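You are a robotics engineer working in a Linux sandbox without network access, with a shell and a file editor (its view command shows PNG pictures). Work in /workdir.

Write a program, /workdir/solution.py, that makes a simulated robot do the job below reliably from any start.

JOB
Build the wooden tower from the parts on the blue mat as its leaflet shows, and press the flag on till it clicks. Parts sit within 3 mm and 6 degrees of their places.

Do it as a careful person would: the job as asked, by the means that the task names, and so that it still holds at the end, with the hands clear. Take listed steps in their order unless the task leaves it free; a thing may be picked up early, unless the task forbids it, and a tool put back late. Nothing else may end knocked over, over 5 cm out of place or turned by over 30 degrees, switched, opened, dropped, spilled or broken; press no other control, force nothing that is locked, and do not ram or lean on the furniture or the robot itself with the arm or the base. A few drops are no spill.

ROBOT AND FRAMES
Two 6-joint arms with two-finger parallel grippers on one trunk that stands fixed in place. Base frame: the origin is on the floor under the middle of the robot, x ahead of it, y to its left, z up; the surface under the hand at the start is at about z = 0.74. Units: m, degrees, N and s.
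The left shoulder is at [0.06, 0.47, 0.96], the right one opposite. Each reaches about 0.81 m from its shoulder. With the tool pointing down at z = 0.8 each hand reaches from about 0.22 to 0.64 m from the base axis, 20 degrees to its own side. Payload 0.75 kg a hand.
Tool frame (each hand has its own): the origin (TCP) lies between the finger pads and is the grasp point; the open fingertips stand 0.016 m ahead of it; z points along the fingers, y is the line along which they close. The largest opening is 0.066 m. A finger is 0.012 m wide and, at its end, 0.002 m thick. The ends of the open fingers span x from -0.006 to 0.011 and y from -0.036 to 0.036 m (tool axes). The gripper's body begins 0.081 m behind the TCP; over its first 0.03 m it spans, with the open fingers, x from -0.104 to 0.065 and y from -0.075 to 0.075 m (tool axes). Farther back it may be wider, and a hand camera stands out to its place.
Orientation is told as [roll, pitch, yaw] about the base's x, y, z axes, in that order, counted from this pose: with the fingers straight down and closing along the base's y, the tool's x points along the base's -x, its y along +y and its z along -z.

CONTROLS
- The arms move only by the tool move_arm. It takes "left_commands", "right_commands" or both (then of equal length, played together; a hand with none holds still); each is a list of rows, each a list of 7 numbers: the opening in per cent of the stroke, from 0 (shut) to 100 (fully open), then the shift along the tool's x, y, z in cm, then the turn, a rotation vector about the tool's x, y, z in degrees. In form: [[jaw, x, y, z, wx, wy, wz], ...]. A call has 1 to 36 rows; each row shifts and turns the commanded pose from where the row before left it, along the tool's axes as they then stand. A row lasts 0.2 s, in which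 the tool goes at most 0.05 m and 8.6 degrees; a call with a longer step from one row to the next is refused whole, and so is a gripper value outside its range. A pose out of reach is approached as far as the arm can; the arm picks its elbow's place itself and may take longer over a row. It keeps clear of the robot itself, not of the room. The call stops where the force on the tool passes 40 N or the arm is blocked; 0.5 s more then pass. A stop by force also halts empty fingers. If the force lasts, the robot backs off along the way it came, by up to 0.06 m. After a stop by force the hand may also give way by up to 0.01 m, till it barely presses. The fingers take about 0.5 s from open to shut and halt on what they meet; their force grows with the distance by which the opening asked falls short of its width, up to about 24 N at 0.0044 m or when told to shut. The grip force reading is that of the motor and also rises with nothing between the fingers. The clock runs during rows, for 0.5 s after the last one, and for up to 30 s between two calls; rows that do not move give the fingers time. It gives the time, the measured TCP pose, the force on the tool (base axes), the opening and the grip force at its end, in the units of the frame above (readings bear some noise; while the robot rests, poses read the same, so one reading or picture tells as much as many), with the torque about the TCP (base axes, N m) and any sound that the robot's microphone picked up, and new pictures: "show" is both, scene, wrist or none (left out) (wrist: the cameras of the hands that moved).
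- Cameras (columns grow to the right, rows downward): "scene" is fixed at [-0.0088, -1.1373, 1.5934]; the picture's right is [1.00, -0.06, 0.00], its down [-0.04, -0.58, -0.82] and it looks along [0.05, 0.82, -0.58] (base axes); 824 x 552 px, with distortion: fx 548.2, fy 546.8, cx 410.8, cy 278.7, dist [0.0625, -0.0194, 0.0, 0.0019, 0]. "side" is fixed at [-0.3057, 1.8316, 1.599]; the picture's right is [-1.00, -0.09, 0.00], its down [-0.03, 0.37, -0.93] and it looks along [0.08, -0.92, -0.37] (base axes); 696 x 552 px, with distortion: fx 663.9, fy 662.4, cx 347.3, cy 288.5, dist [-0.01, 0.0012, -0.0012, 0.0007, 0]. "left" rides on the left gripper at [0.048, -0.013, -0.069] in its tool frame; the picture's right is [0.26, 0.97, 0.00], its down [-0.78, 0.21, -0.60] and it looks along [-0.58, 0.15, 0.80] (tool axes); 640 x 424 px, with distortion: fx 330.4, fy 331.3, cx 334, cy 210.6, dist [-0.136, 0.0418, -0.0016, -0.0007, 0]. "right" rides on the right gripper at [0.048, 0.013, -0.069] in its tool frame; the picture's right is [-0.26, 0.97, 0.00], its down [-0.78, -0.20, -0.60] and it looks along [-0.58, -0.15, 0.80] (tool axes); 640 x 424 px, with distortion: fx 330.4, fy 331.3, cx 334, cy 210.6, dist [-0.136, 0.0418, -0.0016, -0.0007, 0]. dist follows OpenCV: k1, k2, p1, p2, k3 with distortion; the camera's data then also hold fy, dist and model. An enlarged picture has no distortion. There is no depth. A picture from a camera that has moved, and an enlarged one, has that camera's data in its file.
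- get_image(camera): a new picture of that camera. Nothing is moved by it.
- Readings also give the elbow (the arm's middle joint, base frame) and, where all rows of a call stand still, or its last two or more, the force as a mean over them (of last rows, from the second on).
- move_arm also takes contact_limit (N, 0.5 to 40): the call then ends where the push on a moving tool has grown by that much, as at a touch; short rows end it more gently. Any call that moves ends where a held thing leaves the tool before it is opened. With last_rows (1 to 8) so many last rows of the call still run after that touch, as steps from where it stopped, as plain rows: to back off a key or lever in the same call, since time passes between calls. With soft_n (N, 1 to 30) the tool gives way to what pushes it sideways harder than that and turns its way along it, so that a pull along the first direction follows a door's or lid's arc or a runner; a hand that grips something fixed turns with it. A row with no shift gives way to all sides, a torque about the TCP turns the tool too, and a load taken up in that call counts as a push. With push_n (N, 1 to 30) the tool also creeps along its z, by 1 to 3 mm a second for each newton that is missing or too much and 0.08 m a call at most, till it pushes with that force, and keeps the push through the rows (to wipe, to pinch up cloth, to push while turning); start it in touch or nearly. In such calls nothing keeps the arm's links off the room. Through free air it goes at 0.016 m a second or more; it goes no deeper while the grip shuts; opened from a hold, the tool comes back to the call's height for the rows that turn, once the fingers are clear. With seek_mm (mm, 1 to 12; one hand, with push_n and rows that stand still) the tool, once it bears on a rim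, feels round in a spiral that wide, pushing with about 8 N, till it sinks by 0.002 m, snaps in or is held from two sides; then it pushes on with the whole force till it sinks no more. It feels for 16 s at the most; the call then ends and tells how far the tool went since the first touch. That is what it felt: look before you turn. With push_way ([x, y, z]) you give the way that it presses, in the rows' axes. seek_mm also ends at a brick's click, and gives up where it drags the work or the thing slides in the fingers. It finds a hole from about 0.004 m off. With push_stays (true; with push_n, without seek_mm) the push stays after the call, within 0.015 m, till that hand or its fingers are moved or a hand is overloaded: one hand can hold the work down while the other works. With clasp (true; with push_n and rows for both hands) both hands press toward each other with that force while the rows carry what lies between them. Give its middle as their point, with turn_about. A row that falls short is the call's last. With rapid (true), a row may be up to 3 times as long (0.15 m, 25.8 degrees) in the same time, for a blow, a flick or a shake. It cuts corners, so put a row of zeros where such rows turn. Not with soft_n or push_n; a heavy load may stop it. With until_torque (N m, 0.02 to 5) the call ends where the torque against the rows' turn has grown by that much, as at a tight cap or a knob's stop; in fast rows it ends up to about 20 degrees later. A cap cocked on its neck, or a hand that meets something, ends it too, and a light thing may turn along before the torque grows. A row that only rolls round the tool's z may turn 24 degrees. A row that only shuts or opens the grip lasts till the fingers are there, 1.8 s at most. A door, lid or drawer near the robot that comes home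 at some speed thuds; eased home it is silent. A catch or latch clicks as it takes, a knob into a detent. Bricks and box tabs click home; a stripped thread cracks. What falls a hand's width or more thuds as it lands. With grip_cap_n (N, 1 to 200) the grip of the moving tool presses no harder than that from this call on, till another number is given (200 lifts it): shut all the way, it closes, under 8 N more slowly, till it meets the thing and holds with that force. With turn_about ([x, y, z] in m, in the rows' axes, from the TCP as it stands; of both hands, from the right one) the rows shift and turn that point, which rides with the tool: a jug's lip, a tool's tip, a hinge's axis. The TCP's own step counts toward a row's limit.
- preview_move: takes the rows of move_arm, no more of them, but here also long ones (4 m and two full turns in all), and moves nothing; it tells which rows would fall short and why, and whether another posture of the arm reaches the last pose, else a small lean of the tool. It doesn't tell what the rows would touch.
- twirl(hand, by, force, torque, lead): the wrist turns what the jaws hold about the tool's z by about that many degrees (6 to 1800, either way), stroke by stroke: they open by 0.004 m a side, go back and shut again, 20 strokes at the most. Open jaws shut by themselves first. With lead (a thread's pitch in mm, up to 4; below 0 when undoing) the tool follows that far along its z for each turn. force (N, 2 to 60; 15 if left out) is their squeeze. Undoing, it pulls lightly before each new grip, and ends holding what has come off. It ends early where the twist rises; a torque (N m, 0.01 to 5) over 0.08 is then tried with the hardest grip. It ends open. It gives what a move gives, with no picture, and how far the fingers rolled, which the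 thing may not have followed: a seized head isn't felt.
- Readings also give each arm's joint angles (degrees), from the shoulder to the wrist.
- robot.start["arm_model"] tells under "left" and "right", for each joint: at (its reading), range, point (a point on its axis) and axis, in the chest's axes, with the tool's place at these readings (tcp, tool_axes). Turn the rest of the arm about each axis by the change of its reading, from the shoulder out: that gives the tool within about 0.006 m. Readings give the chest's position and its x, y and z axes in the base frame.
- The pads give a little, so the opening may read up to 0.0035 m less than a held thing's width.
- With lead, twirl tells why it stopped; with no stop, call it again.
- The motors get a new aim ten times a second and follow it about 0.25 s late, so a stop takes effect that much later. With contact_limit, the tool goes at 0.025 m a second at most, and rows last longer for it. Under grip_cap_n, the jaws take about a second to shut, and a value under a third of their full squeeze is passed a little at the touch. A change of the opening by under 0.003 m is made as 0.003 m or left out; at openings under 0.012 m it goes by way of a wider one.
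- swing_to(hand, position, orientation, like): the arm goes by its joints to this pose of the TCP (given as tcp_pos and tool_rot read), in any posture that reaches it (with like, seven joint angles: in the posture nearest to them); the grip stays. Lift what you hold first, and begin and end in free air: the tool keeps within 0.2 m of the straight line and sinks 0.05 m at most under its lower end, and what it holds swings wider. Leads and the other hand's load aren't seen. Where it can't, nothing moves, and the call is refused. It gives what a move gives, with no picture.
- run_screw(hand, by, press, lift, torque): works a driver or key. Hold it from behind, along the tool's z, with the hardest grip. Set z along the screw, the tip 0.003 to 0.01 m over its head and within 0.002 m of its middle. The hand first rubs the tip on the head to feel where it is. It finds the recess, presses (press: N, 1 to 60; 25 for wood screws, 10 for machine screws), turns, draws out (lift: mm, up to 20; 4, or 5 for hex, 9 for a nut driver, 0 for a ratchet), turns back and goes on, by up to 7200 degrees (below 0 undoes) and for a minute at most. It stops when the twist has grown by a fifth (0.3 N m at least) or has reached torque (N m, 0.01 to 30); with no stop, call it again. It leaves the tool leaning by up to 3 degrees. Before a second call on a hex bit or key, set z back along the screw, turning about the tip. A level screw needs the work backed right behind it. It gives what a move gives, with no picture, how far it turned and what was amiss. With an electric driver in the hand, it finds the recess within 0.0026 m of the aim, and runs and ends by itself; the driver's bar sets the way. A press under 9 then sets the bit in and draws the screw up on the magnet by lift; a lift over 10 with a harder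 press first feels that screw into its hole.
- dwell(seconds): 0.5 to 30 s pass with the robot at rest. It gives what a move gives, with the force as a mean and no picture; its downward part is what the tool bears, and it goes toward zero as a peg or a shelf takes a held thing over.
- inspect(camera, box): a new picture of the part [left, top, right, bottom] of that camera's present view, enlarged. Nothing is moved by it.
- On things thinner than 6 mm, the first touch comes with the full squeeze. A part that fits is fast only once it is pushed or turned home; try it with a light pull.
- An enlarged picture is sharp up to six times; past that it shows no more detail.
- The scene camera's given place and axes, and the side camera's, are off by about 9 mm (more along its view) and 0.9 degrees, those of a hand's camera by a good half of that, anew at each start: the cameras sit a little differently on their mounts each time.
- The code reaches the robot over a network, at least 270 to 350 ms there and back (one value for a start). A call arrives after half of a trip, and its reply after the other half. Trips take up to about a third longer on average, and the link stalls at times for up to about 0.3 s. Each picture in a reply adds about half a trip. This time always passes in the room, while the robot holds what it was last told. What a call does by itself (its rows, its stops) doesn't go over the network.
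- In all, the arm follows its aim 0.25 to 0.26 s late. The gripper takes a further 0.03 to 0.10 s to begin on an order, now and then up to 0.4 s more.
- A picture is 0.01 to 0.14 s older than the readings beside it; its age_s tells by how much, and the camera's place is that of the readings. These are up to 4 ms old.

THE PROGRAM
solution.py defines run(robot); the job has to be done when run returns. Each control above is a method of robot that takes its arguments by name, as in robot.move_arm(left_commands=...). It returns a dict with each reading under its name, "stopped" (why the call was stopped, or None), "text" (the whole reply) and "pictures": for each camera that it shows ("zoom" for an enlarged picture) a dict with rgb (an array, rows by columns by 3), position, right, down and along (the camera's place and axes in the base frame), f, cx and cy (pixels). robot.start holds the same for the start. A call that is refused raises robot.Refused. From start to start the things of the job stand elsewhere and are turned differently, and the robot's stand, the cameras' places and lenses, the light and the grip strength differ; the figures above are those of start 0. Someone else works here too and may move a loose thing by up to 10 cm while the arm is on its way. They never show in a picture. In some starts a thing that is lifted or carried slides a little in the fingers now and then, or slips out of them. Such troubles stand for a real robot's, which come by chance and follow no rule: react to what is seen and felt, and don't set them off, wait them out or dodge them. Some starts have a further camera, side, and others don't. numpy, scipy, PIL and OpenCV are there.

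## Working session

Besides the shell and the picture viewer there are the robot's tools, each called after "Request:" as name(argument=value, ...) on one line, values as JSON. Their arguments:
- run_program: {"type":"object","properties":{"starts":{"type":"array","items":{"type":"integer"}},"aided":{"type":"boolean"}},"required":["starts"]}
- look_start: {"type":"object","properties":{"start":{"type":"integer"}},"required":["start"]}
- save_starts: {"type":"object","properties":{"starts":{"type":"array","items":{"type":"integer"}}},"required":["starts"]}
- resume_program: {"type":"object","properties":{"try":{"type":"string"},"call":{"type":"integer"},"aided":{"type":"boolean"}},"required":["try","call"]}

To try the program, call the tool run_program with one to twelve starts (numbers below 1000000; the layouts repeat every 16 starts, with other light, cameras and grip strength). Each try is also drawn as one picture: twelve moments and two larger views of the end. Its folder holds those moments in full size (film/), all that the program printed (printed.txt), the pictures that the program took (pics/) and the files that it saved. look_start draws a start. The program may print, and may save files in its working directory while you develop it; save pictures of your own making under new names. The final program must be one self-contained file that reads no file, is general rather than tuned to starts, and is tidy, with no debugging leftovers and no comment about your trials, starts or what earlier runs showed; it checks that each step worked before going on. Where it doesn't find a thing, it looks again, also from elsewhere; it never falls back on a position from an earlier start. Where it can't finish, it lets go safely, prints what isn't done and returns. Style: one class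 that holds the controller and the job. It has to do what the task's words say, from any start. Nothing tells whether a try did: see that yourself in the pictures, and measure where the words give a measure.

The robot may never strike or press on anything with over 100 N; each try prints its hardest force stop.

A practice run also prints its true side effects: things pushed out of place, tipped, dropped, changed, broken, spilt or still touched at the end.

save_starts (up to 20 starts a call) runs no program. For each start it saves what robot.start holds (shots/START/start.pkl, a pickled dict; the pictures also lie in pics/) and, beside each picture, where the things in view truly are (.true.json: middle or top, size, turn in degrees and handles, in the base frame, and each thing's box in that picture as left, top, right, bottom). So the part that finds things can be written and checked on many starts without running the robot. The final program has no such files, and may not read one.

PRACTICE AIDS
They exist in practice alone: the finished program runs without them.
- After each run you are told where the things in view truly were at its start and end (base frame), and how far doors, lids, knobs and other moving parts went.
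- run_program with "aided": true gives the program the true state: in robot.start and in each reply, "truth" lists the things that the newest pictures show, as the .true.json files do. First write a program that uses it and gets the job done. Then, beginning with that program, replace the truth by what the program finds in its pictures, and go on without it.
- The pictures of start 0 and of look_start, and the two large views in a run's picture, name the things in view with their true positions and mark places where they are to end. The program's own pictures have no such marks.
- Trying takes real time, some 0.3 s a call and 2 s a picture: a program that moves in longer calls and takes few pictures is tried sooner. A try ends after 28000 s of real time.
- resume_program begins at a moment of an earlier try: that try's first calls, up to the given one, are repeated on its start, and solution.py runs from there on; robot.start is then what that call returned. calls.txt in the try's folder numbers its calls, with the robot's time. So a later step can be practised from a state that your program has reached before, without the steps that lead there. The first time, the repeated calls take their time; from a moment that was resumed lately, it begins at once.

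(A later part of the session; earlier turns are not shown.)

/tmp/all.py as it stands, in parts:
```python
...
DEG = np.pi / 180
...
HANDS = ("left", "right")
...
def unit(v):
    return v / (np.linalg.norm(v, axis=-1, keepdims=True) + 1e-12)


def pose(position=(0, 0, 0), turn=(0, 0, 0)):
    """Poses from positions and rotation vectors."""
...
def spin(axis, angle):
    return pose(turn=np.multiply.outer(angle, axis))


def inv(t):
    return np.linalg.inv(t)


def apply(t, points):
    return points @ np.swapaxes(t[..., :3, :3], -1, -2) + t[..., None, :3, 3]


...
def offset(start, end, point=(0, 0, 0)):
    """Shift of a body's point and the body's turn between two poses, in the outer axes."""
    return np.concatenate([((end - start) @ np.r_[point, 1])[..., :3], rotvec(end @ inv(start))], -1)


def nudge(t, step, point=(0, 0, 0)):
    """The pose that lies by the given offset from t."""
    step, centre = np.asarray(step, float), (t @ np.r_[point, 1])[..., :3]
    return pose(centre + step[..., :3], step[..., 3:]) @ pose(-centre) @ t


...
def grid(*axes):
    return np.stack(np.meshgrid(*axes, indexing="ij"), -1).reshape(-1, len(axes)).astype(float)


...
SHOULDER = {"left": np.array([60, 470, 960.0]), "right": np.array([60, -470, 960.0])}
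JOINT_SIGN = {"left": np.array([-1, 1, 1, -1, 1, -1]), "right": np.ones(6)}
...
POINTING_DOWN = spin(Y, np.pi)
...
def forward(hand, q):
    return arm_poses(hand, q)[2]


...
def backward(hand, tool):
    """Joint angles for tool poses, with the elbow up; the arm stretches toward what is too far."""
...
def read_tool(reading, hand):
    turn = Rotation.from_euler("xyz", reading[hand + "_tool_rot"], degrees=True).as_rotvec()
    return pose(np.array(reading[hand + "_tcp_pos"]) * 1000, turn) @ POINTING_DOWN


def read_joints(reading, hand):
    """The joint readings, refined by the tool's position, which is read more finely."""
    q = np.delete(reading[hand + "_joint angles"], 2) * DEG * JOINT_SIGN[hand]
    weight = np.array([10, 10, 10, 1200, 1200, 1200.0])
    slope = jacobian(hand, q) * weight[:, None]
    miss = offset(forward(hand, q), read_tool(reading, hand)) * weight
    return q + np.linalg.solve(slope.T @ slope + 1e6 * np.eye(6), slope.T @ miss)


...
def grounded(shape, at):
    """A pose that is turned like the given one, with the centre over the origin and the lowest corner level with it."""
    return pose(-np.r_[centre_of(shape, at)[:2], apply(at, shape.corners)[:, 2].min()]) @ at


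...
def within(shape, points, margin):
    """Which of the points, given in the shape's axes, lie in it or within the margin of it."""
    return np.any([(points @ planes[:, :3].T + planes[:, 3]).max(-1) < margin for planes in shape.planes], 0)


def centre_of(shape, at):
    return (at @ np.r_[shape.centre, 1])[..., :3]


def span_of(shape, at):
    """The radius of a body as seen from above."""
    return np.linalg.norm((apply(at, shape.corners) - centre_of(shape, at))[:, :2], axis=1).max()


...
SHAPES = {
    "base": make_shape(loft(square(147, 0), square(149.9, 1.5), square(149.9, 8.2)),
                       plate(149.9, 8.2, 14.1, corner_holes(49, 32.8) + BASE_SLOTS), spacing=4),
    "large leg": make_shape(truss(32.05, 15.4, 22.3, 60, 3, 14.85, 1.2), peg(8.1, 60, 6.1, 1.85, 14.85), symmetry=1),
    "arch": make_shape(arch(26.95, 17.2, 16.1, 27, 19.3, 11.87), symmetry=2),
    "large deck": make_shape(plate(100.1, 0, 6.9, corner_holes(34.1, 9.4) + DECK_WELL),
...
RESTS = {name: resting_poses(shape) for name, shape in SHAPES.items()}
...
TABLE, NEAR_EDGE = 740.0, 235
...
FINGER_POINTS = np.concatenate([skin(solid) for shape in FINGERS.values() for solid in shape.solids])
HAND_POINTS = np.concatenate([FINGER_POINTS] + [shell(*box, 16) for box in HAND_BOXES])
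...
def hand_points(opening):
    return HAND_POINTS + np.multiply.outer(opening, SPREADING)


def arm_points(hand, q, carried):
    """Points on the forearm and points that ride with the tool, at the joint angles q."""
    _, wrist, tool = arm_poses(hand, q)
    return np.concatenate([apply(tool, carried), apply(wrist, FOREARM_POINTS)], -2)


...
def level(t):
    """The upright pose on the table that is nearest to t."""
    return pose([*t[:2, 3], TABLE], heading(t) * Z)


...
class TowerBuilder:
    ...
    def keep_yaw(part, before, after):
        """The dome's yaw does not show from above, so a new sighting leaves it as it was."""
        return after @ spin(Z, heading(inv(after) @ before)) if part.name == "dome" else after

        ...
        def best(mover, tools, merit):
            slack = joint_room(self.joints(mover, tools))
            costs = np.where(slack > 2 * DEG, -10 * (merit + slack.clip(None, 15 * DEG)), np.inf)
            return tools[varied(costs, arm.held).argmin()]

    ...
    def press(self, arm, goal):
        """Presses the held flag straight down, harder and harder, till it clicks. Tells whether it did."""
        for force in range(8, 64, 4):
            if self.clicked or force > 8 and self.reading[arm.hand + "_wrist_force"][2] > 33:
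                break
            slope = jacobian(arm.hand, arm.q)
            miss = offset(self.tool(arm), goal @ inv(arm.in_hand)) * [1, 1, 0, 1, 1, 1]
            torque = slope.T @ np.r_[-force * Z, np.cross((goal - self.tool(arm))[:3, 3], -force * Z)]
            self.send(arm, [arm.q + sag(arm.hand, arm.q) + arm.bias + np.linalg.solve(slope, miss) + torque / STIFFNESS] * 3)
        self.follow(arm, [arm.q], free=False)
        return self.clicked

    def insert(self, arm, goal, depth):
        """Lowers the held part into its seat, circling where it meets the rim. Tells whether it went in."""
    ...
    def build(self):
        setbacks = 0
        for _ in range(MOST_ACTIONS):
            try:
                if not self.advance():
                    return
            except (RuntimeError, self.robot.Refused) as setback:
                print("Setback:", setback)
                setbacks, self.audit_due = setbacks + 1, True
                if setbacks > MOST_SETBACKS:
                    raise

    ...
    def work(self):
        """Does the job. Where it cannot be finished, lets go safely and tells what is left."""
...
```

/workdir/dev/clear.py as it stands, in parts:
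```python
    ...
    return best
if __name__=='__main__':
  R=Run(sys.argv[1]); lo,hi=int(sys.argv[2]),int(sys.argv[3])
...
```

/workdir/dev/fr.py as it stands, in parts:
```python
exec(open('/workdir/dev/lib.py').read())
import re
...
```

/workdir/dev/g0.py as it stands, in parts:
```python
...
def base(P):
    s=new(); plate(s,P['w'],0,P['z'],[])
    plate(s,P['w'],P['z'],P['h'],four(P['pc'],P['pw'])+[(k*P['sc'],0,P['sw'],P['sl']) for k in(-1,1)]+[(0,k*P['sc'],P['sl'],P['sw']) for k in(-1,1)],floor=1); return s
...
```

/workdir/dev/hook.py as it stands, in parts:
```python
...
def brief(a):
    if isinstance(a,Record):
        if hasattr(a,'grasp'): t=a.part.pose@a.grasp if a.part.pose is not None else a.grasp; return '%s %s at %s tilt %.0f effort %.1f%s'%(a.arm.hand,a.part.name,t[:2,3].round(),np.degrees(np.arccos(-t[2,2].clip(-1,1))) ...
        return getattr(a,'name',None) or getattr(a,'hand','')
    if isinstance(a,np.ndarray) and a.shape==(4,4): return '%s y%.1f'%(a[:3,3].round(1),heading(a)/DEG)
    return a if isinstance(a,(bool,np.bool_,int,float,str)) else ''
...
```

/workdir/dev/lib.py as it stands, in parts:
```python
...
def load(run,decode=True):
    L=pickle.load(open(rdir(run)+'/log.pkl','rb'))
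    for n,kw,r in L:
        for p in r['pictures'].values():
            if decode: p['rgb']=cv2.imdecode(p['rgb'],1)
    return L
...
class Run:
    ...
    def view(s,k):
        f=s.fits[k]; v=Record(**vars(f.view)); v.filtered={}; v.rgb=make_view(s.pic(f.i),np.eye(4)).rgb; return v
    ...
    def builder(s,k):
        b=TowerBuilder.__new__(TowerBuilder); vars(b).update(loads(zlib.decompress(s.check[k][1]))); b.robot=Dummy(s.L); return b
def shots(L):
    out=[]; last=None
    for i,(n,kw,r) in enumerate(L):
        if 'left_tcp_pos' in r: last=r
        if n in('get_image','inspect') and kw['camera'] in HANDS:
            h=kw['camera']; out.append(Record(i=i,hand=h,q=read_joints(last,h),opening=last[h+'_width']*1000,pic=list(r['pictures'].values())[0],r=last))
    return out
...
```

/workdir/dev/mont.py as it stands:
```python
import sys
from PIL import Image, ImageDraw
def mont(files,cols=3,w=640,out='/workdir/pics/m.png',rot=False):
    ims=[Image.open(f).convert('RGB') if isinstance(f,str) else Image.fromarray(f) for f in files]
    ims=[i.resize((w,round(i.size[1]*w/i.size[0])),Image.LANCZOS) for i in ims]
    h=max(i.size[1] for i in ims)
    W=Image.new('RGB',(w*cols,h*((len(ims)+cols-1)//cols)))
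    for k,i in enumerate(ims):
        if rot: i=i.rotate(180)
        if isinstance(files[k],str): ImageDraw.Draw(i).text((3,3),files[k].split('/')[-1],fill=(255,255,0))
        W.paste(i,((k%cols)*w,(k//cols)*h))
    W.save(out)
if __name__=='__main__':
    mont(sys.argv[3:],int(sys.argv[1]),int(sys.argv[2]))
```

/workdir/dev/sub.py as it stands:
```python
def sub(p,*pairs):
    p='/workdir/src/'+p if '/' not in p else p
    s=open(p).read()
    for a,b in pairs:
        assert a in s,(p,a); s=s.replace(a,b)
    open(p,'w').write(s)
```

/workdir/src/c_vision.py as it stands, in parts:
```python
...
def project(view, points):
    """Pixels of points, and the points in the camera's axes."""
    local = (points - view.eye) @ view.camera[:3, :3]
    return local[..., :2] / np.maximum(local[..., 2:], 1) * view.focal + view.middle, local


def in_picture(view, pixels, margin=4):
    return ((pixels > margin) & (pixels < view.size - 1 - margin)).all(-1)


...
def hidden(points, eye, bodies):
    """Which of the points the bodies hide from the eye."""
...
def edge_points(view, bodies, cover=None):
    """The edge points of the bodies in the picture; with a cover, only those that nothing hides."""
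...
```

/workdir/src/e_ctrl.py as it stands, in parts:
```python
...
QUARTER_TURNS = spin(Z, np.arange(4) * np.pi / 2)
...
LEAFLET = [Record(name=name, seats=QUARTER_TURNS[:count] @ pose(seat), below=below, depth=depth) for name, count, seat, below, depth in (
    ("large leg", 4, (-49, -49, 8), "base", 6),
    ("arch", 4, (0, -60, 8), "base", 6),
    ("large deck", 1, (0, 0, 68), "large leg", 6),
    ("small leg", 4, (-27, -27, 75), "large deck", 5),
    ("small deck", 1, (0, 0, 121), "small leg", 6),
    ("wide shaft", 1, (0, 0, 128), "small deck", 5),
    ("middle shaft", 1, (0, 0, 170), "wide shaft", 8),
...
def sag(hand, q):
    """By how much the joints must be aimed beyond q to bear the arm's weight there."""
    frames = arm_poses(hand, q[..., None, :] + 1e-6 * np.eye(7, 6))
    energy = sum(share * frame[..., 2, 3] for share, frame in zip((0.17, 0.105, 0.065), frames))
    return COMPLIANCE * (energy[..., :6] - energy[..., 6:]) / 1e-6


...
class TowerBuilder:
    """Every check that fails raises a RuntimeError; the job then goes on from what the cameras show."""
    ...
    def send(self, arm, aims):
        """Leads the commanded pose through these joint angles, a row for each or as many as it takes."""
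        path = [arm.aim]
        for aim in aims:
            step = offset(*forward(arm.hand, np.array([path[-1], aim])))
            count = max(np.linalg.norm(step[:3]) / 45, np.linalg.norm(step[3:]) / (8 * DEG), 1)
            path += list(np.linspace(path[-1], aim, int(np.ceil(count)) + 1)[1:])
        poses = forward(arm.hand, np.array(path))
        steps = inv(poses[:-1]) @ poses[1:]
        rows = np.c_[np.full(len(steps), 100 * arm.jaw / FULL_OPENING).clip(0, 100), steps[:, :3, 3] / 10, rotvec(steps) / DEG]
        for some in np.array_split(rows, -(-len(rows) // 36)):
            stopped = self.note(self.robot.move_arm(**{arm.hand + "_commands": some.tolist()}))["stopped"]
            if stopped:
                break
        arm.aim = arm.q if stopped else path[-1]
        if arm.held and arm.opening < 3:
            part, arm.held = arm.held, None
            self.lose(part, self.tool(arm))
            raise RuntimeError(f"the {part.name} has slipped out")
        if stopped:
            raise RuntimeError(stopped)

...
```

```bash
cd /workdir; cat > dev/mock.py <<'E'
# mock.py SEED0 SEED1 [p_slip p_knock] : kinematic logic simulator (perception stubbed from truth)
import os; os.environ['PAR']='1'; os.environ['OMP_NUM_THREADS']='1'; os.environ['OPENBLAS_NUM_THREADS']='1'
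exec(open('/workdir/dev/lib.py').read()); cv2.setNumThreads(1)
import traceback
if not os.path.exists('/tmp/mockbase.pkl'):
    R=Run('21.24'); b0=R.builder(0); L0=R.L[0][2]
    for p in L0['pictures'].values(): p['rgb']=np.zeros((424,640,3),'u1')
    pickle.dump((L0,{h:(a.mount,a.error) for h,a in b0.arms.items()},b0.blue,b0.base.pose),open('/tmp/mockbase.pkl','wb'))
L0,CAL,BLUE,_=pickle.load(open('/tmp/mockbase.pkl','rb'))
V=int(os.environ.get('V',0)); LOG=[]
def log(*a):
    LOG.append(' '.join(map(str,a)))
    if V: _print(LOG[-1],flush=True)
_print=print
def print(*a,**k): log(*a)
def radial(p): return min(np.hypot(*(p[:2]-SHOULDER[h][:2])) for h in HANDS)
def ctx():
    f=sys._getframe(); out=[]
    while f:
        if f.f_code.co_name in vars(TowerBuilder): out.append(f.f_code.co_name)
        f=f.f_back
    return '<'.join(out[2:6])
class World:
    class Refused(Exception): pass
    def __init__(s,seed,slip,knock):
        s.rng=r=np.random.default_rng(seed); s.start=L0; s.n=0; s.slip=slip; s.knock=knock; s.things=[]; s.picks=0
        s.base=s.add('base',pose([r.uniform(480,590),r.uniform(-170,60),TABLE],r.uniform(0,7)*Z))
        yaw=r.integers(4)*np.pi/2+r.uniform(-.3,.3); s.base.pose=pose(s.base.pose[:3,3],yaw*Z)
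        for st in sorted(LEAFLET,key=lambda st:-SHAPES[st.name].radius):
            for _ in st.seats:
                t=s.add(st.name,None); rest=RESTS[st.name][1+r.integers(2) if st.name=='flag' else 0]
                while True:
                    p=np.array([r.uniform(265,770),r.uniform(-400,430),TABLE])
                    if radial(p)>(740 if st.name in('arch','large leg','small leg') else 690) or (p[0]>640 and r.random()<.5): continue
                    t.pose=pose(p,r.uniform(0,7)*Z)@rest
                    if s.free(t,16): break
        s.T={h:read_tool(L0,h) for h in HANDS}; s.w={h:66. for h in HANDS}; s.held={h:None for h in HANDS}
        s.victim=r.choice([t for t in s.things if t.name in('base','large leg','large deck','wide shaft')]) if r.random()<.6 else None; s.fall=None; s.hits=0
    def add(s,name,at): s.things.append(Record(name=name,shape=SHAPES[name],pose=at,seat=None)); return s.things[-1]
    def free(s,t,gap):
        c=centre_of(t.shape,t.pose); sp=span_of(t.shape,t.pose)
        for o in s.things:
            if o is t or o.pose is None: continue
            if o.name in('base','large deck') and o.pose[2,2]>.9:
                w=75 if o.name=='base' else 50
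                if np.linalg.norm((abs(apply(inv(o.pose),c[None])[0,:2])-w).clip(0))<sp*.85+gap: return False
            elif np.linalg.norm((centre_of(o.shape,o.pose)-c)[:2])<.85*(sp+span_of(o.shape,o.pose))+gap: return False
        return True
    def drop(s,t,far,rests=None):
        r=s.rng; c=centre_of(t.shape,t.pose); t.seat=None
        rests=rests or [x for k,x in enumerate(RESTS[t.name]) if k==0 or x[2,2]>-.9 and (abs(x[2,2])>.5 or 'deck' not in t.name) or 'deck' in t.name and k==1]
        for k in range(1000):
            p=np.r_[c[:2]+r.normal(0,far*(1+k/20),2),TABLE]
            if p[0]<250 or radial(p)>700: continue
            t.pose=pose(p,r.uniform(0,7)*Z)@rests[r.integers(len(rests))]
            if s.free(t,3): break
        log('  [world]',t.name,'lies at',p[:2].round(),'up',t.pose[2,:3].round(1))
    def q(s,h):
        q=backward(h,s.T[h]); q=q-sag(h,q-sag(h,q))-b.arms[h].bias; q[1]=min(q[1],70.5*DEG); return q
    def tool(s,h): return forward(h,s.q(h)+CAL[h][1])
    def reading(s,**k):
        r=dict(stopped=None,text='',pictures={})
        for h in HANDS:
            q=s.q(h); t=forward(h,q)
            r.update({h+'_tcp_pos':t[:3,3]/1e3,h+'_tool_rot':Rotation.from_matrix((t@POINTING_DOWN)[:3,:3]).as_euler('xyz',degrees=True),h+'_joint angles':np.insert(q*JOINT_SIGN[h]/DEG,2,0),h+'_width':s.w[h]/1e3,h+'_wrist_force':[0,0,0]})
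        return {**r,**k}
    def swing_to(s,hand,position,orientation): s.T[hand]=read_tool({hand+'_tcp_pos':position,hand+'_tool_rot':orientation},hand); return s.reading()
    def shut(s,h):
        tool=s.tool(h); line=grid((1,6),np.arange(-s.w[h]/2,s.w[h]/2,.5),(9,14)); s.w[h]=0
        for t in s.things:
            m=within(t.shape,apply(inv(t.pose)@tool,line),0)
            if m.any():
                s.w[h]=np.ptp(line[m,1]); s.held[h]=(t,inv(tool)@t.pose); t.seat=None; s.picks+=1
                if t is not s.base and s.rng.random()<s.slip: s.fall=8
                return
    def open(s,h):
        t=s.held[h][0]; s.held[h]=None; s.fall=None
        for st in LEAFLET:
            for seat in st.seats if st.name==t.name else ():
                for at in seat@(t.shape.alike if len(st.seats)>1 else QUARTER_TURNS):
                    if (abs(offset(s.base.pose@at,t.pose))<[2,2,5,.06,.06,.1]).all():
                        t.seat=at; t.pose=s.base.pose@at
                        if s.rng.random()<s.knock and t.name!='flag':
                            o=s.rng.choice([o for o in s.things if o.seat is not None and o.seat[2,3]>=at[2,3]-(70 if t.name=='large deck' else 0)]); log('  [world] knocks out',o.name); s.drop(o,30)
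                        return
        low=apply(t.pose,t.shape.corners)[:,2].min()-TABLE
        if low>4: log('!! RELEASED',t.name,'%.0f high'%low,ctx()); s.hits+=1
        rest=max((x@a for x in RESTS[t.name] for a in t.shape.alike),key=lambda x:x[2,:3]@t.pose[2,:3]); dot=rest[2,:3]@t.pose[2,:3]
        if dot>.99 or t.name in('dome','flag') and abs(t.pose[2,2]-rest[2,2])<.1:
            c=centre_of(t.shape,t.pose); fix=pose(turn=np.cross((t.pose@np.r_[rest[2,:3],0])[:3],Z)*(dot>.99)); t.pose=pose([*c[:2],TABLE])@grounded(t.shape,fix@t.pose)
        elif t.pose[2,2]>.85 or 'deck' in t.name and t.pose[2,2]>.1: s.drop(t,8,RESTS[t.name][:1])
        else: s.drop(t,12,[x for x in RESTS[t.name] if x[2,2]>-.1 and (x[2,2]>.9 or 'deck' not in t.name)])
    def collide(s,h):
        tool=s.tool(h); held=s.held[h]; pts=arm_points(h,s.q(h)+CAL[h][1],hand_points(s.w[h])); n=len(pts)
        if held and held[0] is not s.base: pts=np.r_[pts,apply(held[0].pose,held[0].shape.corners)]
        if pts[:n,2].min()<TABLE-3.5 or pts[:,2].min()<TABLE-4.5: return 'table %.0f'%(TABLE-pts[:,2].min())
        for t in s.things:
            if held and (t is held[0] or held[0] is s.base and t.seat is not None): continue
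            near=np.flatnonzero(np.linalg.norm(pts-centre_of(t.shape,t.pose),axis=1)<t.shape.radius)
            if len(near):
                m=within(t.shape,apply(inv(t.pose),pts[near]),-1)&((near<n)|(t.seat is None and t is not s.base)|('insert' not in ctx() and 'press' not in ctx() and 'let_go' not in ctx()))
                if m.any(): k=near[m][0]; return '%s by %s'%(t.name,'finger' if k<len(FINGER_POINTS) else 'hand' if k<len(HAND_POINTS) else 'forearm' if k<n else 'load')
    def move_arm(s,**k):
        s.n+=1; hit=None; out={}
        for h in HANDS:
            for row in k.get(h+'_commands',[]):
                assert np.linalg.norm(row[1:4])<5 and np.linalg.norm(row[4:])<8.6 and 0<=row[0]<=100
                s.T[h]=s.T[h]@pose(np.array(row[1:4])*10,np.array(row[4:])*DEG); tool=s.tool(h)
                if row[0]:
                    if s.held[h]: s.open(h)
                    s.w[h]=row[0]*.661
                elif not s.held[h] and s.w[h]: s.shut(h)
                if s.held[h]:
                    t,ih=s.held[h]; t.pose=level(tool@ih) if t is s.base else tool@ih
                    for o in s.things:
                        if o.seat is not None: o.pose=s.base.pose@o.seat
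                    if s.fall is not None:
                        s.fall-=1
                        if s.fall<0:
                            s.fall=None; s.held[h]=None; s.w[h]=0; log('  [world] slip',t.name); s.drop(t,40)
                            for o in s.things:
                                if o is not t and o.seat is None and o.shape.centre[2]>15 and o.pose[2,2]>.9 and np.linalg.norm((o.pose-t.pose)[:2,3])<60: s.drop(o,15)
                            s.T[h]=forward(h,s.q(h)); return s.reading(stopped='left the tool')
                v=s.victim
                if v and np.linalg.norm(tool[:3,3]-centre_of(v.shape,v.pose))<150:
                    s.victim=None; p0=v.pose
                    for _ in range(99):
                        v.pose=pose(np.r_[s.rng.uniform(-70,70,2),0])@p0@spin(Z,s.rng.normal(0,.15))
                        if s.free(v,25 if v is s.base else 5) and radial(v.pose[:3,3])<740 and v.pose[0,3]>280: break
                        v.pose=p0
                    log('  [world] moves',v.name,(v.pose-p0)[:2,3].round())
                hit=hit or s.collide(h)
        if hit: log('!! HIT',hit,ctx(),'call',s.n); s.hits+=1
        if 'press' in [sys._getframe(i).f_code.co_name for i in (2,3)]: out['heard']='snap'
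        return s.reading(**out)
    def inspect(s,camera,box):
        p=L0['pictures'][camera]; z=640/(box[2]-box[0]); return {'pictures':{'zoom':dict(rgb=p['rgb'],f=p['f']*z,cx=(p['cx']-box[0])*z,cy=(p['cy']-box[1])*z)}}
    def get_image(s,camera): return {'pictures':{camera:{k:v for k,v in L0['pictures'][camera].items() if k!='dist'}}}
_mv=make_view
def make_view(picture,camera,cover=()):
    v=_mv({k:x for k,x in picture.items() if k!='dist'},camera,cover); v.camera0=camera; return v
def fit(view,shape,guess,spread,widths=None,start=None,cover=(),attached=(),wide=2.0):
    frame=view.camera@inv(view.camera0); best=None; lim=wide*np.array(spread)+[1.5,1.5,1.5,.03,.03,.03]
    for t in W.things:
        if t.shape is shape and np.linalg.norm(centre_of(shape,frame@t.pose)-centre_of(shape,guess))<60:
            at=frame@t.pose; opts=at@shape.alike
            if t.name=='dome' and (widths is None or len(widths)!=6): opts=[TowerBuilder.keep_yaw(t,guess,at)]
            for o in opts:
                if (abs(offset(guess,o,shape.centre))<lim).all(): best=(t,o)
    at=best[1] if best else guess; bodies=[(shape,at)]+[(x,at@y) for x,y in attached]
    e=edge_points(view,bodies,view.cover+list(cover))
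    if len(e.points)<8: return Record(pose=guess,score=0.,seen=0)
    seen=len(e.points)/(~hidden(edge_points(view,bodies).points,view.eye,bodies)).sum()
    if not best: return Record(pose=guess,score=.25,seen=seen)
    others=[(t.shape,frame@t.pose) for t in W.things if t is not best[0] and not (attached and t.seat is not None)]
    sc=.8-.55*hidden(e.points[::3]+1.2*unit(view.eye-e.points[::3]),view.eye,others).mean()
    return Record(pose=nudge(at,np.r_[W.rng.normal(0,.2,3),0,0,0]),score=sc,seen=seen)
def search(view,shape,guess,spread,cover=(),attached=(),tries=3): return fit(view,shape,guess,spread,None,None,cover,attached,3.0)
def candidates(view,shape,rests,middle,reach,level,count):
    return [t.pose for t in W.things if t.shape is shape and abs(t.pose[:2,3]-middle[:2]).max()<reach and in_picture(view,project(view,centre_of(shape,t.pose))[0],12)
            and any(abs(r[2,2]-t.pose[2,2])<.2 for r in rests) and (t.pose[2,3]<TABLE+60 and t.seat is None)]
def wooden(*a): return True
def on_table(view,mask): return BLUE
def calibrate(s):
    s.base.pose=W.base.pose
    for h,a in s.arms.items(): a.mount,a.error=CAL[h]; a.lens=make_view(L0['pictures'][h],a.mount)
TowerBuilder.calibrate=calibrate
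_follow=TowerBuilder.follow
def follow(s,arm,path,free=True):
    arm.friction=-0.38*abs(sag(arm.hand,np.array(path)[-1])); _follow(s,arm,path,False)
TowerBuilder.follow=follow
_pick=TowerBuilder.pick
def pick(s,p):
    t=p.part.pose@p.grasp; log('pick',p.arm.hand,p.part.name,p.part.pose[:3,3].round(),'up',p.part.pose[2,:3].round(1),'tilt %.0f effort %.1f'%(np.degrees(np.arccos(-t[2,2].clip(-1,1))),p.effort),'twist' if not np.allclose(p.grasp,p.square_on) else '','' if p.last else '->stop %s up %.1f'%(p.goal[:2,3].round(),p.goal[2,2]),'t%.0f'%(time.process_time()-T0)); _pick(s,p)
TowerBuilder.pick=pick
_build=TowerBuilder.build
def build(s):
    try: _build(s)
    except Exception as e:
        if type(e) not in (LookupError,RuntimeError): log('!! CRASH',traceback.format_exc()[-700:])
        raise
TowerBuilder.build=build
if __name__=='__main__':
  for seed in range(int(sys.argv[1]),int(sys.argv[2])):
    LOG.clear(); T0=time.process_time(); W=World(seed,*map(float,(sys.argv[3:5] or (0,0)))); b=TowerBuilder(W); b.work()
    ok=sum(t.seat is not None for t in W.things); open('/tmp/mock_%d.txt'%seed,'w').write('\n'.join(LOG)+'\n')
    _print('seed',seed,'OK' if ok==20 else 'FAIL %d'%ok,'picks',W.picks,'hits',W.hits,'setbacks',sum('Setback' in l for l in LOG),'cpu %.0f'%(time.process_time()-T0),'|',' ; '.join(l[:110] for l in LOG if l.startswith(('!!','Stopped','While')))[:500],flush=True)
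E
V=1 timeout 560 python3 dev/mock.py 0 1 2>&1 | cut -c1-220 | tail -50
```

```text
pick right arch [341. -26. 740.] up [-0. -0.  1.] tilt 0 effort 0.5   t7
pick right small deck [422.   4. 740.] up [-0. -0.  1.] tilt 10 effort 1.1   t9
pick right base [ 550. -108.  740.] up [0. 0. 1.] tilt 10 effort 0.9   t9
pick right large leg [ 275. -292.  740.] up [ 0. -0.  1.] tilt 18 effort 1.2   t10
pick left large leg [598. 113. 740.] up [-0. -0.  1.] tilt 18 effort 1.6   t11
pick right large leg [ 627. -258.  740.] up [-0.  0.  1.] tilt 35 effort 3.7   t12
pick left large leg [765. 420. 740.] up [-0.  0.  1.] tilt 45 effort 8.3   t12
  [world] moves large leg [-26. -17.]
Setback: the large leg is not where it was
pick left large leg [739. 402. 740.] up [-0.  0.  1.] tilt 45 effort 9.7   t14
pick left arch [487. 393. 740.] up [ 0. -0.  1.] tilt 0 effort 1.6   t16
pick right arch [ 470. -290.  740.] up [ 0. -0.  1.] tilt 0 effort 1.6   t17
pick left arch [380. 117. 740.] up [-0.  0.  1.] tilt 0 effort 1.7   t18
pick right arch [ 382. -357.  740.] up [0. 0. 1.] tilt 0 effort 2.3   t18
pick left large deck [266. 312. 740.] up [-0.  0.  1.] tilt 10 effort 0.8   t20
pick left small leg [321. 201. 740.] up [-0.  0.  1.] tilt 16 effort 1.0   t22
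pick left small leg [536. 254. 740.] up [0. 0. 1.] tilt 15 effort 1.1   t23
pick left small leg [634. 186. 740.] up [-0.  0.  1.] tilt 25 effort 4.1   t24
!! HIT large deck by load follow<stroke<seat<build_on call 237
pick right small leg [ 753. -392.  740.] up [-0.  0.  1.] tilt 33 effort 7.8   t25
!! HIT large deck by load follow<stroke<seat<build_on call 257
pick right small deck [ 390. -290.  740.] up [-0.  0.  1.] tilt 10 effort 0.7   t27
pick left wide shaft [480. 115. 740.] up [-0.  0.  1.] tilt 10 effort 0.8   t29
pick left middle shaft [382. 266. 740.] up [-0.  0.  1.] tilt 10 effort 0.9   t32
pick left narrow shaft [279. 197. 740.] up [-0.  0.  1.] tilt 10 effort 1.1   t35
pick left cabin [582. 396. 740.] up [0. 0. 1.] tilt 20 effort 1.8   t38
pick left dome [545.  93. 740.] up [0. 0. 1.] tilt 20 effort 2.4   t41
pick right flag [ 322. -143.  747.] up [-0.3 -0.9 -0. ] tilt 50 effort 5.9   t44
!! HIT dome by finger seat<build_on<carry_on<advance call 411
!! HIT dome by finger follow<press<seat<build_on call 412
!! RELEASED flag 256 high let_go<leave_seated<seat<build_on
A flag does not sit in its seat.
Not in the tower: flag
seed 0 FAIL 19 picks 23 hits 5 setbacks 1 cpu 49 | !! HIT large deck by load follow<stroke<seat<build_on call 237 ; !! HIT large deck by load follow<stroke<seat<build_on call 257 ; !! HIT dome by finger seat<build_on<car
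```

```bash
cd /workdir; python3 - <<'E'
import sys; sys.path.insert(0,'dev')
from sub import sub
sub('dev/mock.py',("q=backward(h,s.T[h]); q=q-sag","q=backward(h,pose(s.lift[h]*Z)@s.T[h]); q=q-sag"),
("s.T={h:read_tool(L0,h) for h in HANDS};","s.lift={h:0 for h in HANDS}; s.T={h:read_tool(L0,h) for h in HANDS};"),
("""np.array(row[4:])*DEG); tool=s.tool(h)
""","""np.array(row[4:])*DEG); s.lift[h]=0; tool=s.tool(h)
                if s.held[h]:
                    t,ih=s.held[h]
                    for at in [s.base.pose@x for st in LEAFLET if st.name==t.name for x in st.seats]:
                        d=(tool@ih-at)[:3,3]
                        if abs(d[:2]).max()<4 and -25<d[2]<0: s.lift[h]=-d[2]; tool=s.tool(h)
"""))
E
(timeout 570 python3 dev/mock.py 0 8 0 0 > /tmp/m0.txt 2>&1 &) ; timeout 570 python3 dev/mock.py 100 105 0.25 0 > /tmp/m1.txt 2>&1; cut -c1-420 /tmp/m0.txt /tmp/m1.txt
```

```text
seed 0 FAIL 19 picks 23 hits 1 setbacks 1 cpu 50 | !! RELEASED flag 271 high let_go<leave_seated<seat<build_on
seed 1 FAIL 19 picks 25 hits 1 setbacks 1 cpu 56 | !! RELEASED flag 271 high let_go<leave_seated<seat<build_on
seed 2 FAIL 19 picks 27 hits 1 setbacks 0 cpu 70 | !! RELEASED flag 271 high let_go<leave_seated<seat<build_on
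seed 3 OK picks 25 hits 0 setbacks 0 cpu 46 | 
seed 4 FAIL 19 picks 27 hits 1 setbacks 0 cpu 57 | !! RELEASED flag 271 high let_go<leave_seated<seat<build_on
seed 100 FAIL 2 picks 32 hits 189 setbacks 26 cpu 41 | !! HIT large leg by finger follow<stroke<pick<pick call 98 ; !! HIT large leg by finger follow<stroke<settle<pick call 99 ; !! HIT large leg by finger follow<stroke<settle<pick call 100 ; !! HIT large leg by finger follow<stroke<settle<pick call 101 ; !! HIT large leg by finger follow<stroke<settle<pick call 102 ; !! HIT large leg by finger follow<stroke<settle<p
seed 101 FAIL 5 picks 12 hits 0 setbacks 26 cpu 66 | Stopped: the fingers have missed the arch
seed 102 FAIL 0 picks 1 hits 72 setbacks 26 cpu 59 | !! HIT large leg by finger follow<stroke<settle<pick call 40 ; !! HIT large leg by finger follow<stroke<settle<pick call 41 ; !! HIT large leg by finger follow<stroke<settle<pick call 42 ; !! HIT large leg by finger follow<stroke<settle<pick call 43 ; !! HIT large leg by finger follow<stroke<settle<pick call 44 ; !! HIT large leg by finger pick<pick<move_away<carry
seed 103 FAIL 0 picks 2 hits 0 setbacks 26 cpu 20 | Stopped: the fingers have missed the large deck
seed 104 FAIL 2 picks 19 hits 33 setbacks 26 cpu 123 | !! RELEASED large leg 5 high let_go<release<set_down<put_aside ; !! RELEASED large leg 8 high let_go<release<set_down<put_aside ; !! HIT large leg by finger follow<stroke<settle<pick call 810 ; !! HIT large leg by finger follow<stroke<settle<pick call 811 ; !! HIT large leg by finger follow<stroke<settle<pick call 812 ; !! HIT large leg by finger follow<stroke<se
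```

```bash
cd /workdir; for s in 100 101 102 103 104; do echo "== $s"; grep -v "HIT" /tmp/mock_$s.txt | cut -c1-150 | head -12; done; tail -4 /tmp/mock_1.txt | cut -c1-200
```

```text
== 100
pick right arch [302. -33. 740.] up [-0.  0.  1.] tilt 0 effort 0.5   t6
pick right wide shaft [418. -73. 740.] up [0. 0. 1.] tilt 0 effort 0.6   t8
pick right cabin [359. -50. 740.] up [-0. -0.  1.] tilt 0 effort 0.6   t10
pick right base [572. -33. 740.] up [0. 0. 1.] tilt 10 effort 1.4   t10
pick left large leg [421. 315. 740.] up [-0. -0.  1.] tilt 18 effort 1.2   t11
pick left large leg [408. 129. 740.] up [ 0. -0.  1.] tilt 18 effort 1.3   t12
  [world] slip large leg
  [world] large leg lies at [461. 132.] up [ 0.9  0.  -0.4]
Setback: the large leg has slipped out
pick left large leg [330. 112. 740.] up [-0.  0.  1.] tilt 18 effort 1.4   t13
  [world] slip large leg
  [world] large leg lies at [348. 149.] up [0. 0. 1.]
== 101
pick left large leg [447.  23. 740.] up [0. 0. 1.] tilt 18 effort 1.3   t4
pick right large leg [ 458. -100.  740.] up [-0.  0.  1.] tilt 18 effort 1.2   t6
pick left arch [355.  72. 740.] up [ 0. -0.  1.] tilt 0 effort 0.8   t8
pick left wide shaft [522.  49. 740.] up [ 0. -0.  1.] tilt 20 effort 2.1   t10
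pick right cabin [401. -94. 740.] up [-0. -0.  1.] tilt 0 effort 0.6   t12
pick right base [584. -87. 740.] up [0. 0. 1.] tilt 10 effort 1.0   t13
pick right large leg [ 343. -307.  740.] up [ 0. -0.  1.] tilt 18 effort 1.2   t13
pick right large leg [ 286. -195.  740.] up [0. 0. 1.] tilt 18 effort 1.2   t14
pick left large leg [404. 124. 740.] up [-0. -0.  1.] tilt 18 effort 1.4   t15
pick left large leg [544. 393. 740.] up [-0. -0.  1.] tilt 18 effort 1.5   t16
pick left arch [494. 220. 740.] up [0. 0. 1.] tilt 0 effort 1.7   t18
  [world] slip arch
== 102
pick right large leg [325.  42. 740.] up [ 0. -0.  1.] tilt 18 effort 1.2   t8
  [world] slip large leg
  [world] large leg lies at [319.  44.] up [-1.   0.   0.2]
Setback: the large leg has slipped out
pick right large leg [348.  26. 756.] up [-1.  -0.   0.2] tilt 3 effort 0.8   t10
Setback: the fingers have missed the large leg
pick right large leg [348.  26. 756.] up [-1.   0.   0.2] tilt 3 effort 1.0   t12
Setback: the fingers have missed the large leg
pick right large leg [348.  26. 756.] up [-1.  -0.   0.2] tilt 11 effort 1.6   t14
Setback: the fingers have missed the large leg
pick right large leg [348.  26. 755.] up [-1.   0.   0.2] tilt 10 effort 1.1   t16
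Setback: the fingers have missed the large leg
== 103
pick right arch [395. -19. 740.] up [ 0. -0.  1.] tilt 0 effort 0.7   t4
  [world] moves large leg [-47.  17.]
pick right large deck [ 317. -160.  740.] up [-0.  0.  1.] tilt 0 effort 0.7   t5
  [world] slip large deck
  [world] large deck lies at [ 331. -139.] up [0. 0. 1.]
Setback: the large deck has slipped out
pick right large deck [ 332. -138.  740.] up [ 0. -0.  1.] tilt 0 effort 0.7   t6
Setback: the fingers have missed the large deck
pick right large deck [ 332. -138.  740.] up [ 0. -0.  1.] tilt 0 effort 0.9   t6
Setback: the fingers have missed the large deck
pick right large deck [ 331. -138.  740.] up [-0.  0.  1.] tilt 0 effort 0.9   t7
Setback: the fingers have missed the large deck
== 104
pick right large leg [382.   3. 740.] up [0. 0. 1.] tilt 18 effort 1.2   t5
pick right arch [443. -88. 740.] up [-0.  0.  1.] tilt 0 effort 0.6   t7
  [world] moves large leg [23. 24.]
pick left small leg [426. -32. 740.] up [-0.  0.  1.] tilt 15 effort 1.4   t9
pick right base [572. -11. 740.] up [0. 0. 1.] tilt 10 effort 1.3   t10
pick left large leg [399. 270. 740.] up [ 0. -0.  1.] tilt 18 effort 1.2   t11
pick right large leg [ 324. -276.  740.] up [ 0. -0.  1.] tilt 18 effort 1.2   t12
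  [world] slip large leg
  [world] large leg lies at [ 357. -311.] up [0. 0. 1.]
  [world] narrow shaft lies at [ 407. -269.] up [ 0.   1.  -0.1]
Setback: the large leg has slipped out
pick right large leg [ 356. -304.  740.] up [ 0. -0.  1.] tilt 18 effort 1.3   t14
pick right flag [595. -68. 747.] up [-0.3  0.9  0. ] tilt 30 effort 6.4   t51
!! RELEASED flag 271 high let_go<leave_seated<seat<build_on
A flag does not sit in its seat.
Not in the tower: flag
```

```bash
cd /workdir; wc src/*.py dev/*.py
```

```text
   131    697   5079 src/a_base.py
   192   1471  10612 src/b_shapes.py
   251   1842  13937 src/c_vision.py
   166   1041   7778 src/d_plan.py
   229   1489  12025 src/e_ctrl.py
   113    761   6891 src/f_look.py
   158   1143   9791 src/g_find.py
   117    865   7518 src/h_plan.py
   292   1764  15465 src/i_job.py
    23    105    948 src/z_run.py
    13     46    762 dev/a8.py
     6     17    309 dev/a9.py
    38    131   3422 dev/bundle.py
    19     70    994 dev/clear.py
     9     45    569 dev/f0.py
    14     72   1034 dev/f1.py
     7     56    642 dev/f2.py
    11     23    550 dev/fr.py
   190    561  12034 dev/g0.py
    13     59    900 dev/gr0.py
    10     36    523 dev/gr1.py
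    48    165   2919 dev/gr2.py
    89    345   5079 dev/hook.py
    24     67   1204 dev/k0.py
    15     55   1019 dev/k1.py
    24     80   1776 dev/k2.py
    37    120   2038 dev/kin.py
    80    283   4690 dev/lib.py
    22     92   1631 dev/m0.py
    72    283   4289 dev/m1.py
    34     94   1978 dev/m2.py
   192    909  13175 dev/mock.py
    14     44    696 dev/mont.py
    27    168   1623 dev/moved.py
    13     53    906 dev/plot.py
    61    240   4882 dev/refine.py
     8     40    649 dev/resume.py
     4     38    347 dev/show.py
    35    143   2071 dev/smoke.py
    15     89    826 dev/stats.py
     6     21    180 dev/sub.py
    12     28    603 dev/t1.py
    20     88   1263 dev/t10.py
     5     20    232 dev/t11.py
    14     52    922 dev/t12.py
    15     38   1118 dev/t13.py
    21     76   1294 dev/t14.py
    19     78   1363 dev/t15.py
    31    174   2352 dev/t16.py
     7     24    598 dev/t17.py
     5     22    317 dev/t18.py
    17     60   1341 dev/t19.py
    16     56   1059 dev/t2.py
    14     50    796 dev/t20.py
    24     75   1408 dev/t21.py
    13     53    800 dev/t22.py
    13     55   1074 dev/t23.py
     7     27    530 dev/t24.py
     9     49    826 dev/t25.py
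    18     68   1224 dev/t3.py
     5     20    208 dev/t4.py
     5     37    470 dev/t5.py
    17     73   1191 dev/t6.py
    15     54    866 dev/t7.py
    22     87   1533 dev/t8.py
     5     14    338 dev/t9.py
     9     32    726 dev/world.py
    29     89   2342 dev/x_common.py
    39    133   3379 dev/x_drag.py
    11     26    852 dev/x_drag2.py
    15     53   1259 dev/x_stiff.py
    14     45    922 dev/x_survey.py
    38    156   3566 dev/x_under.py
  3326  17535 200533 total
```

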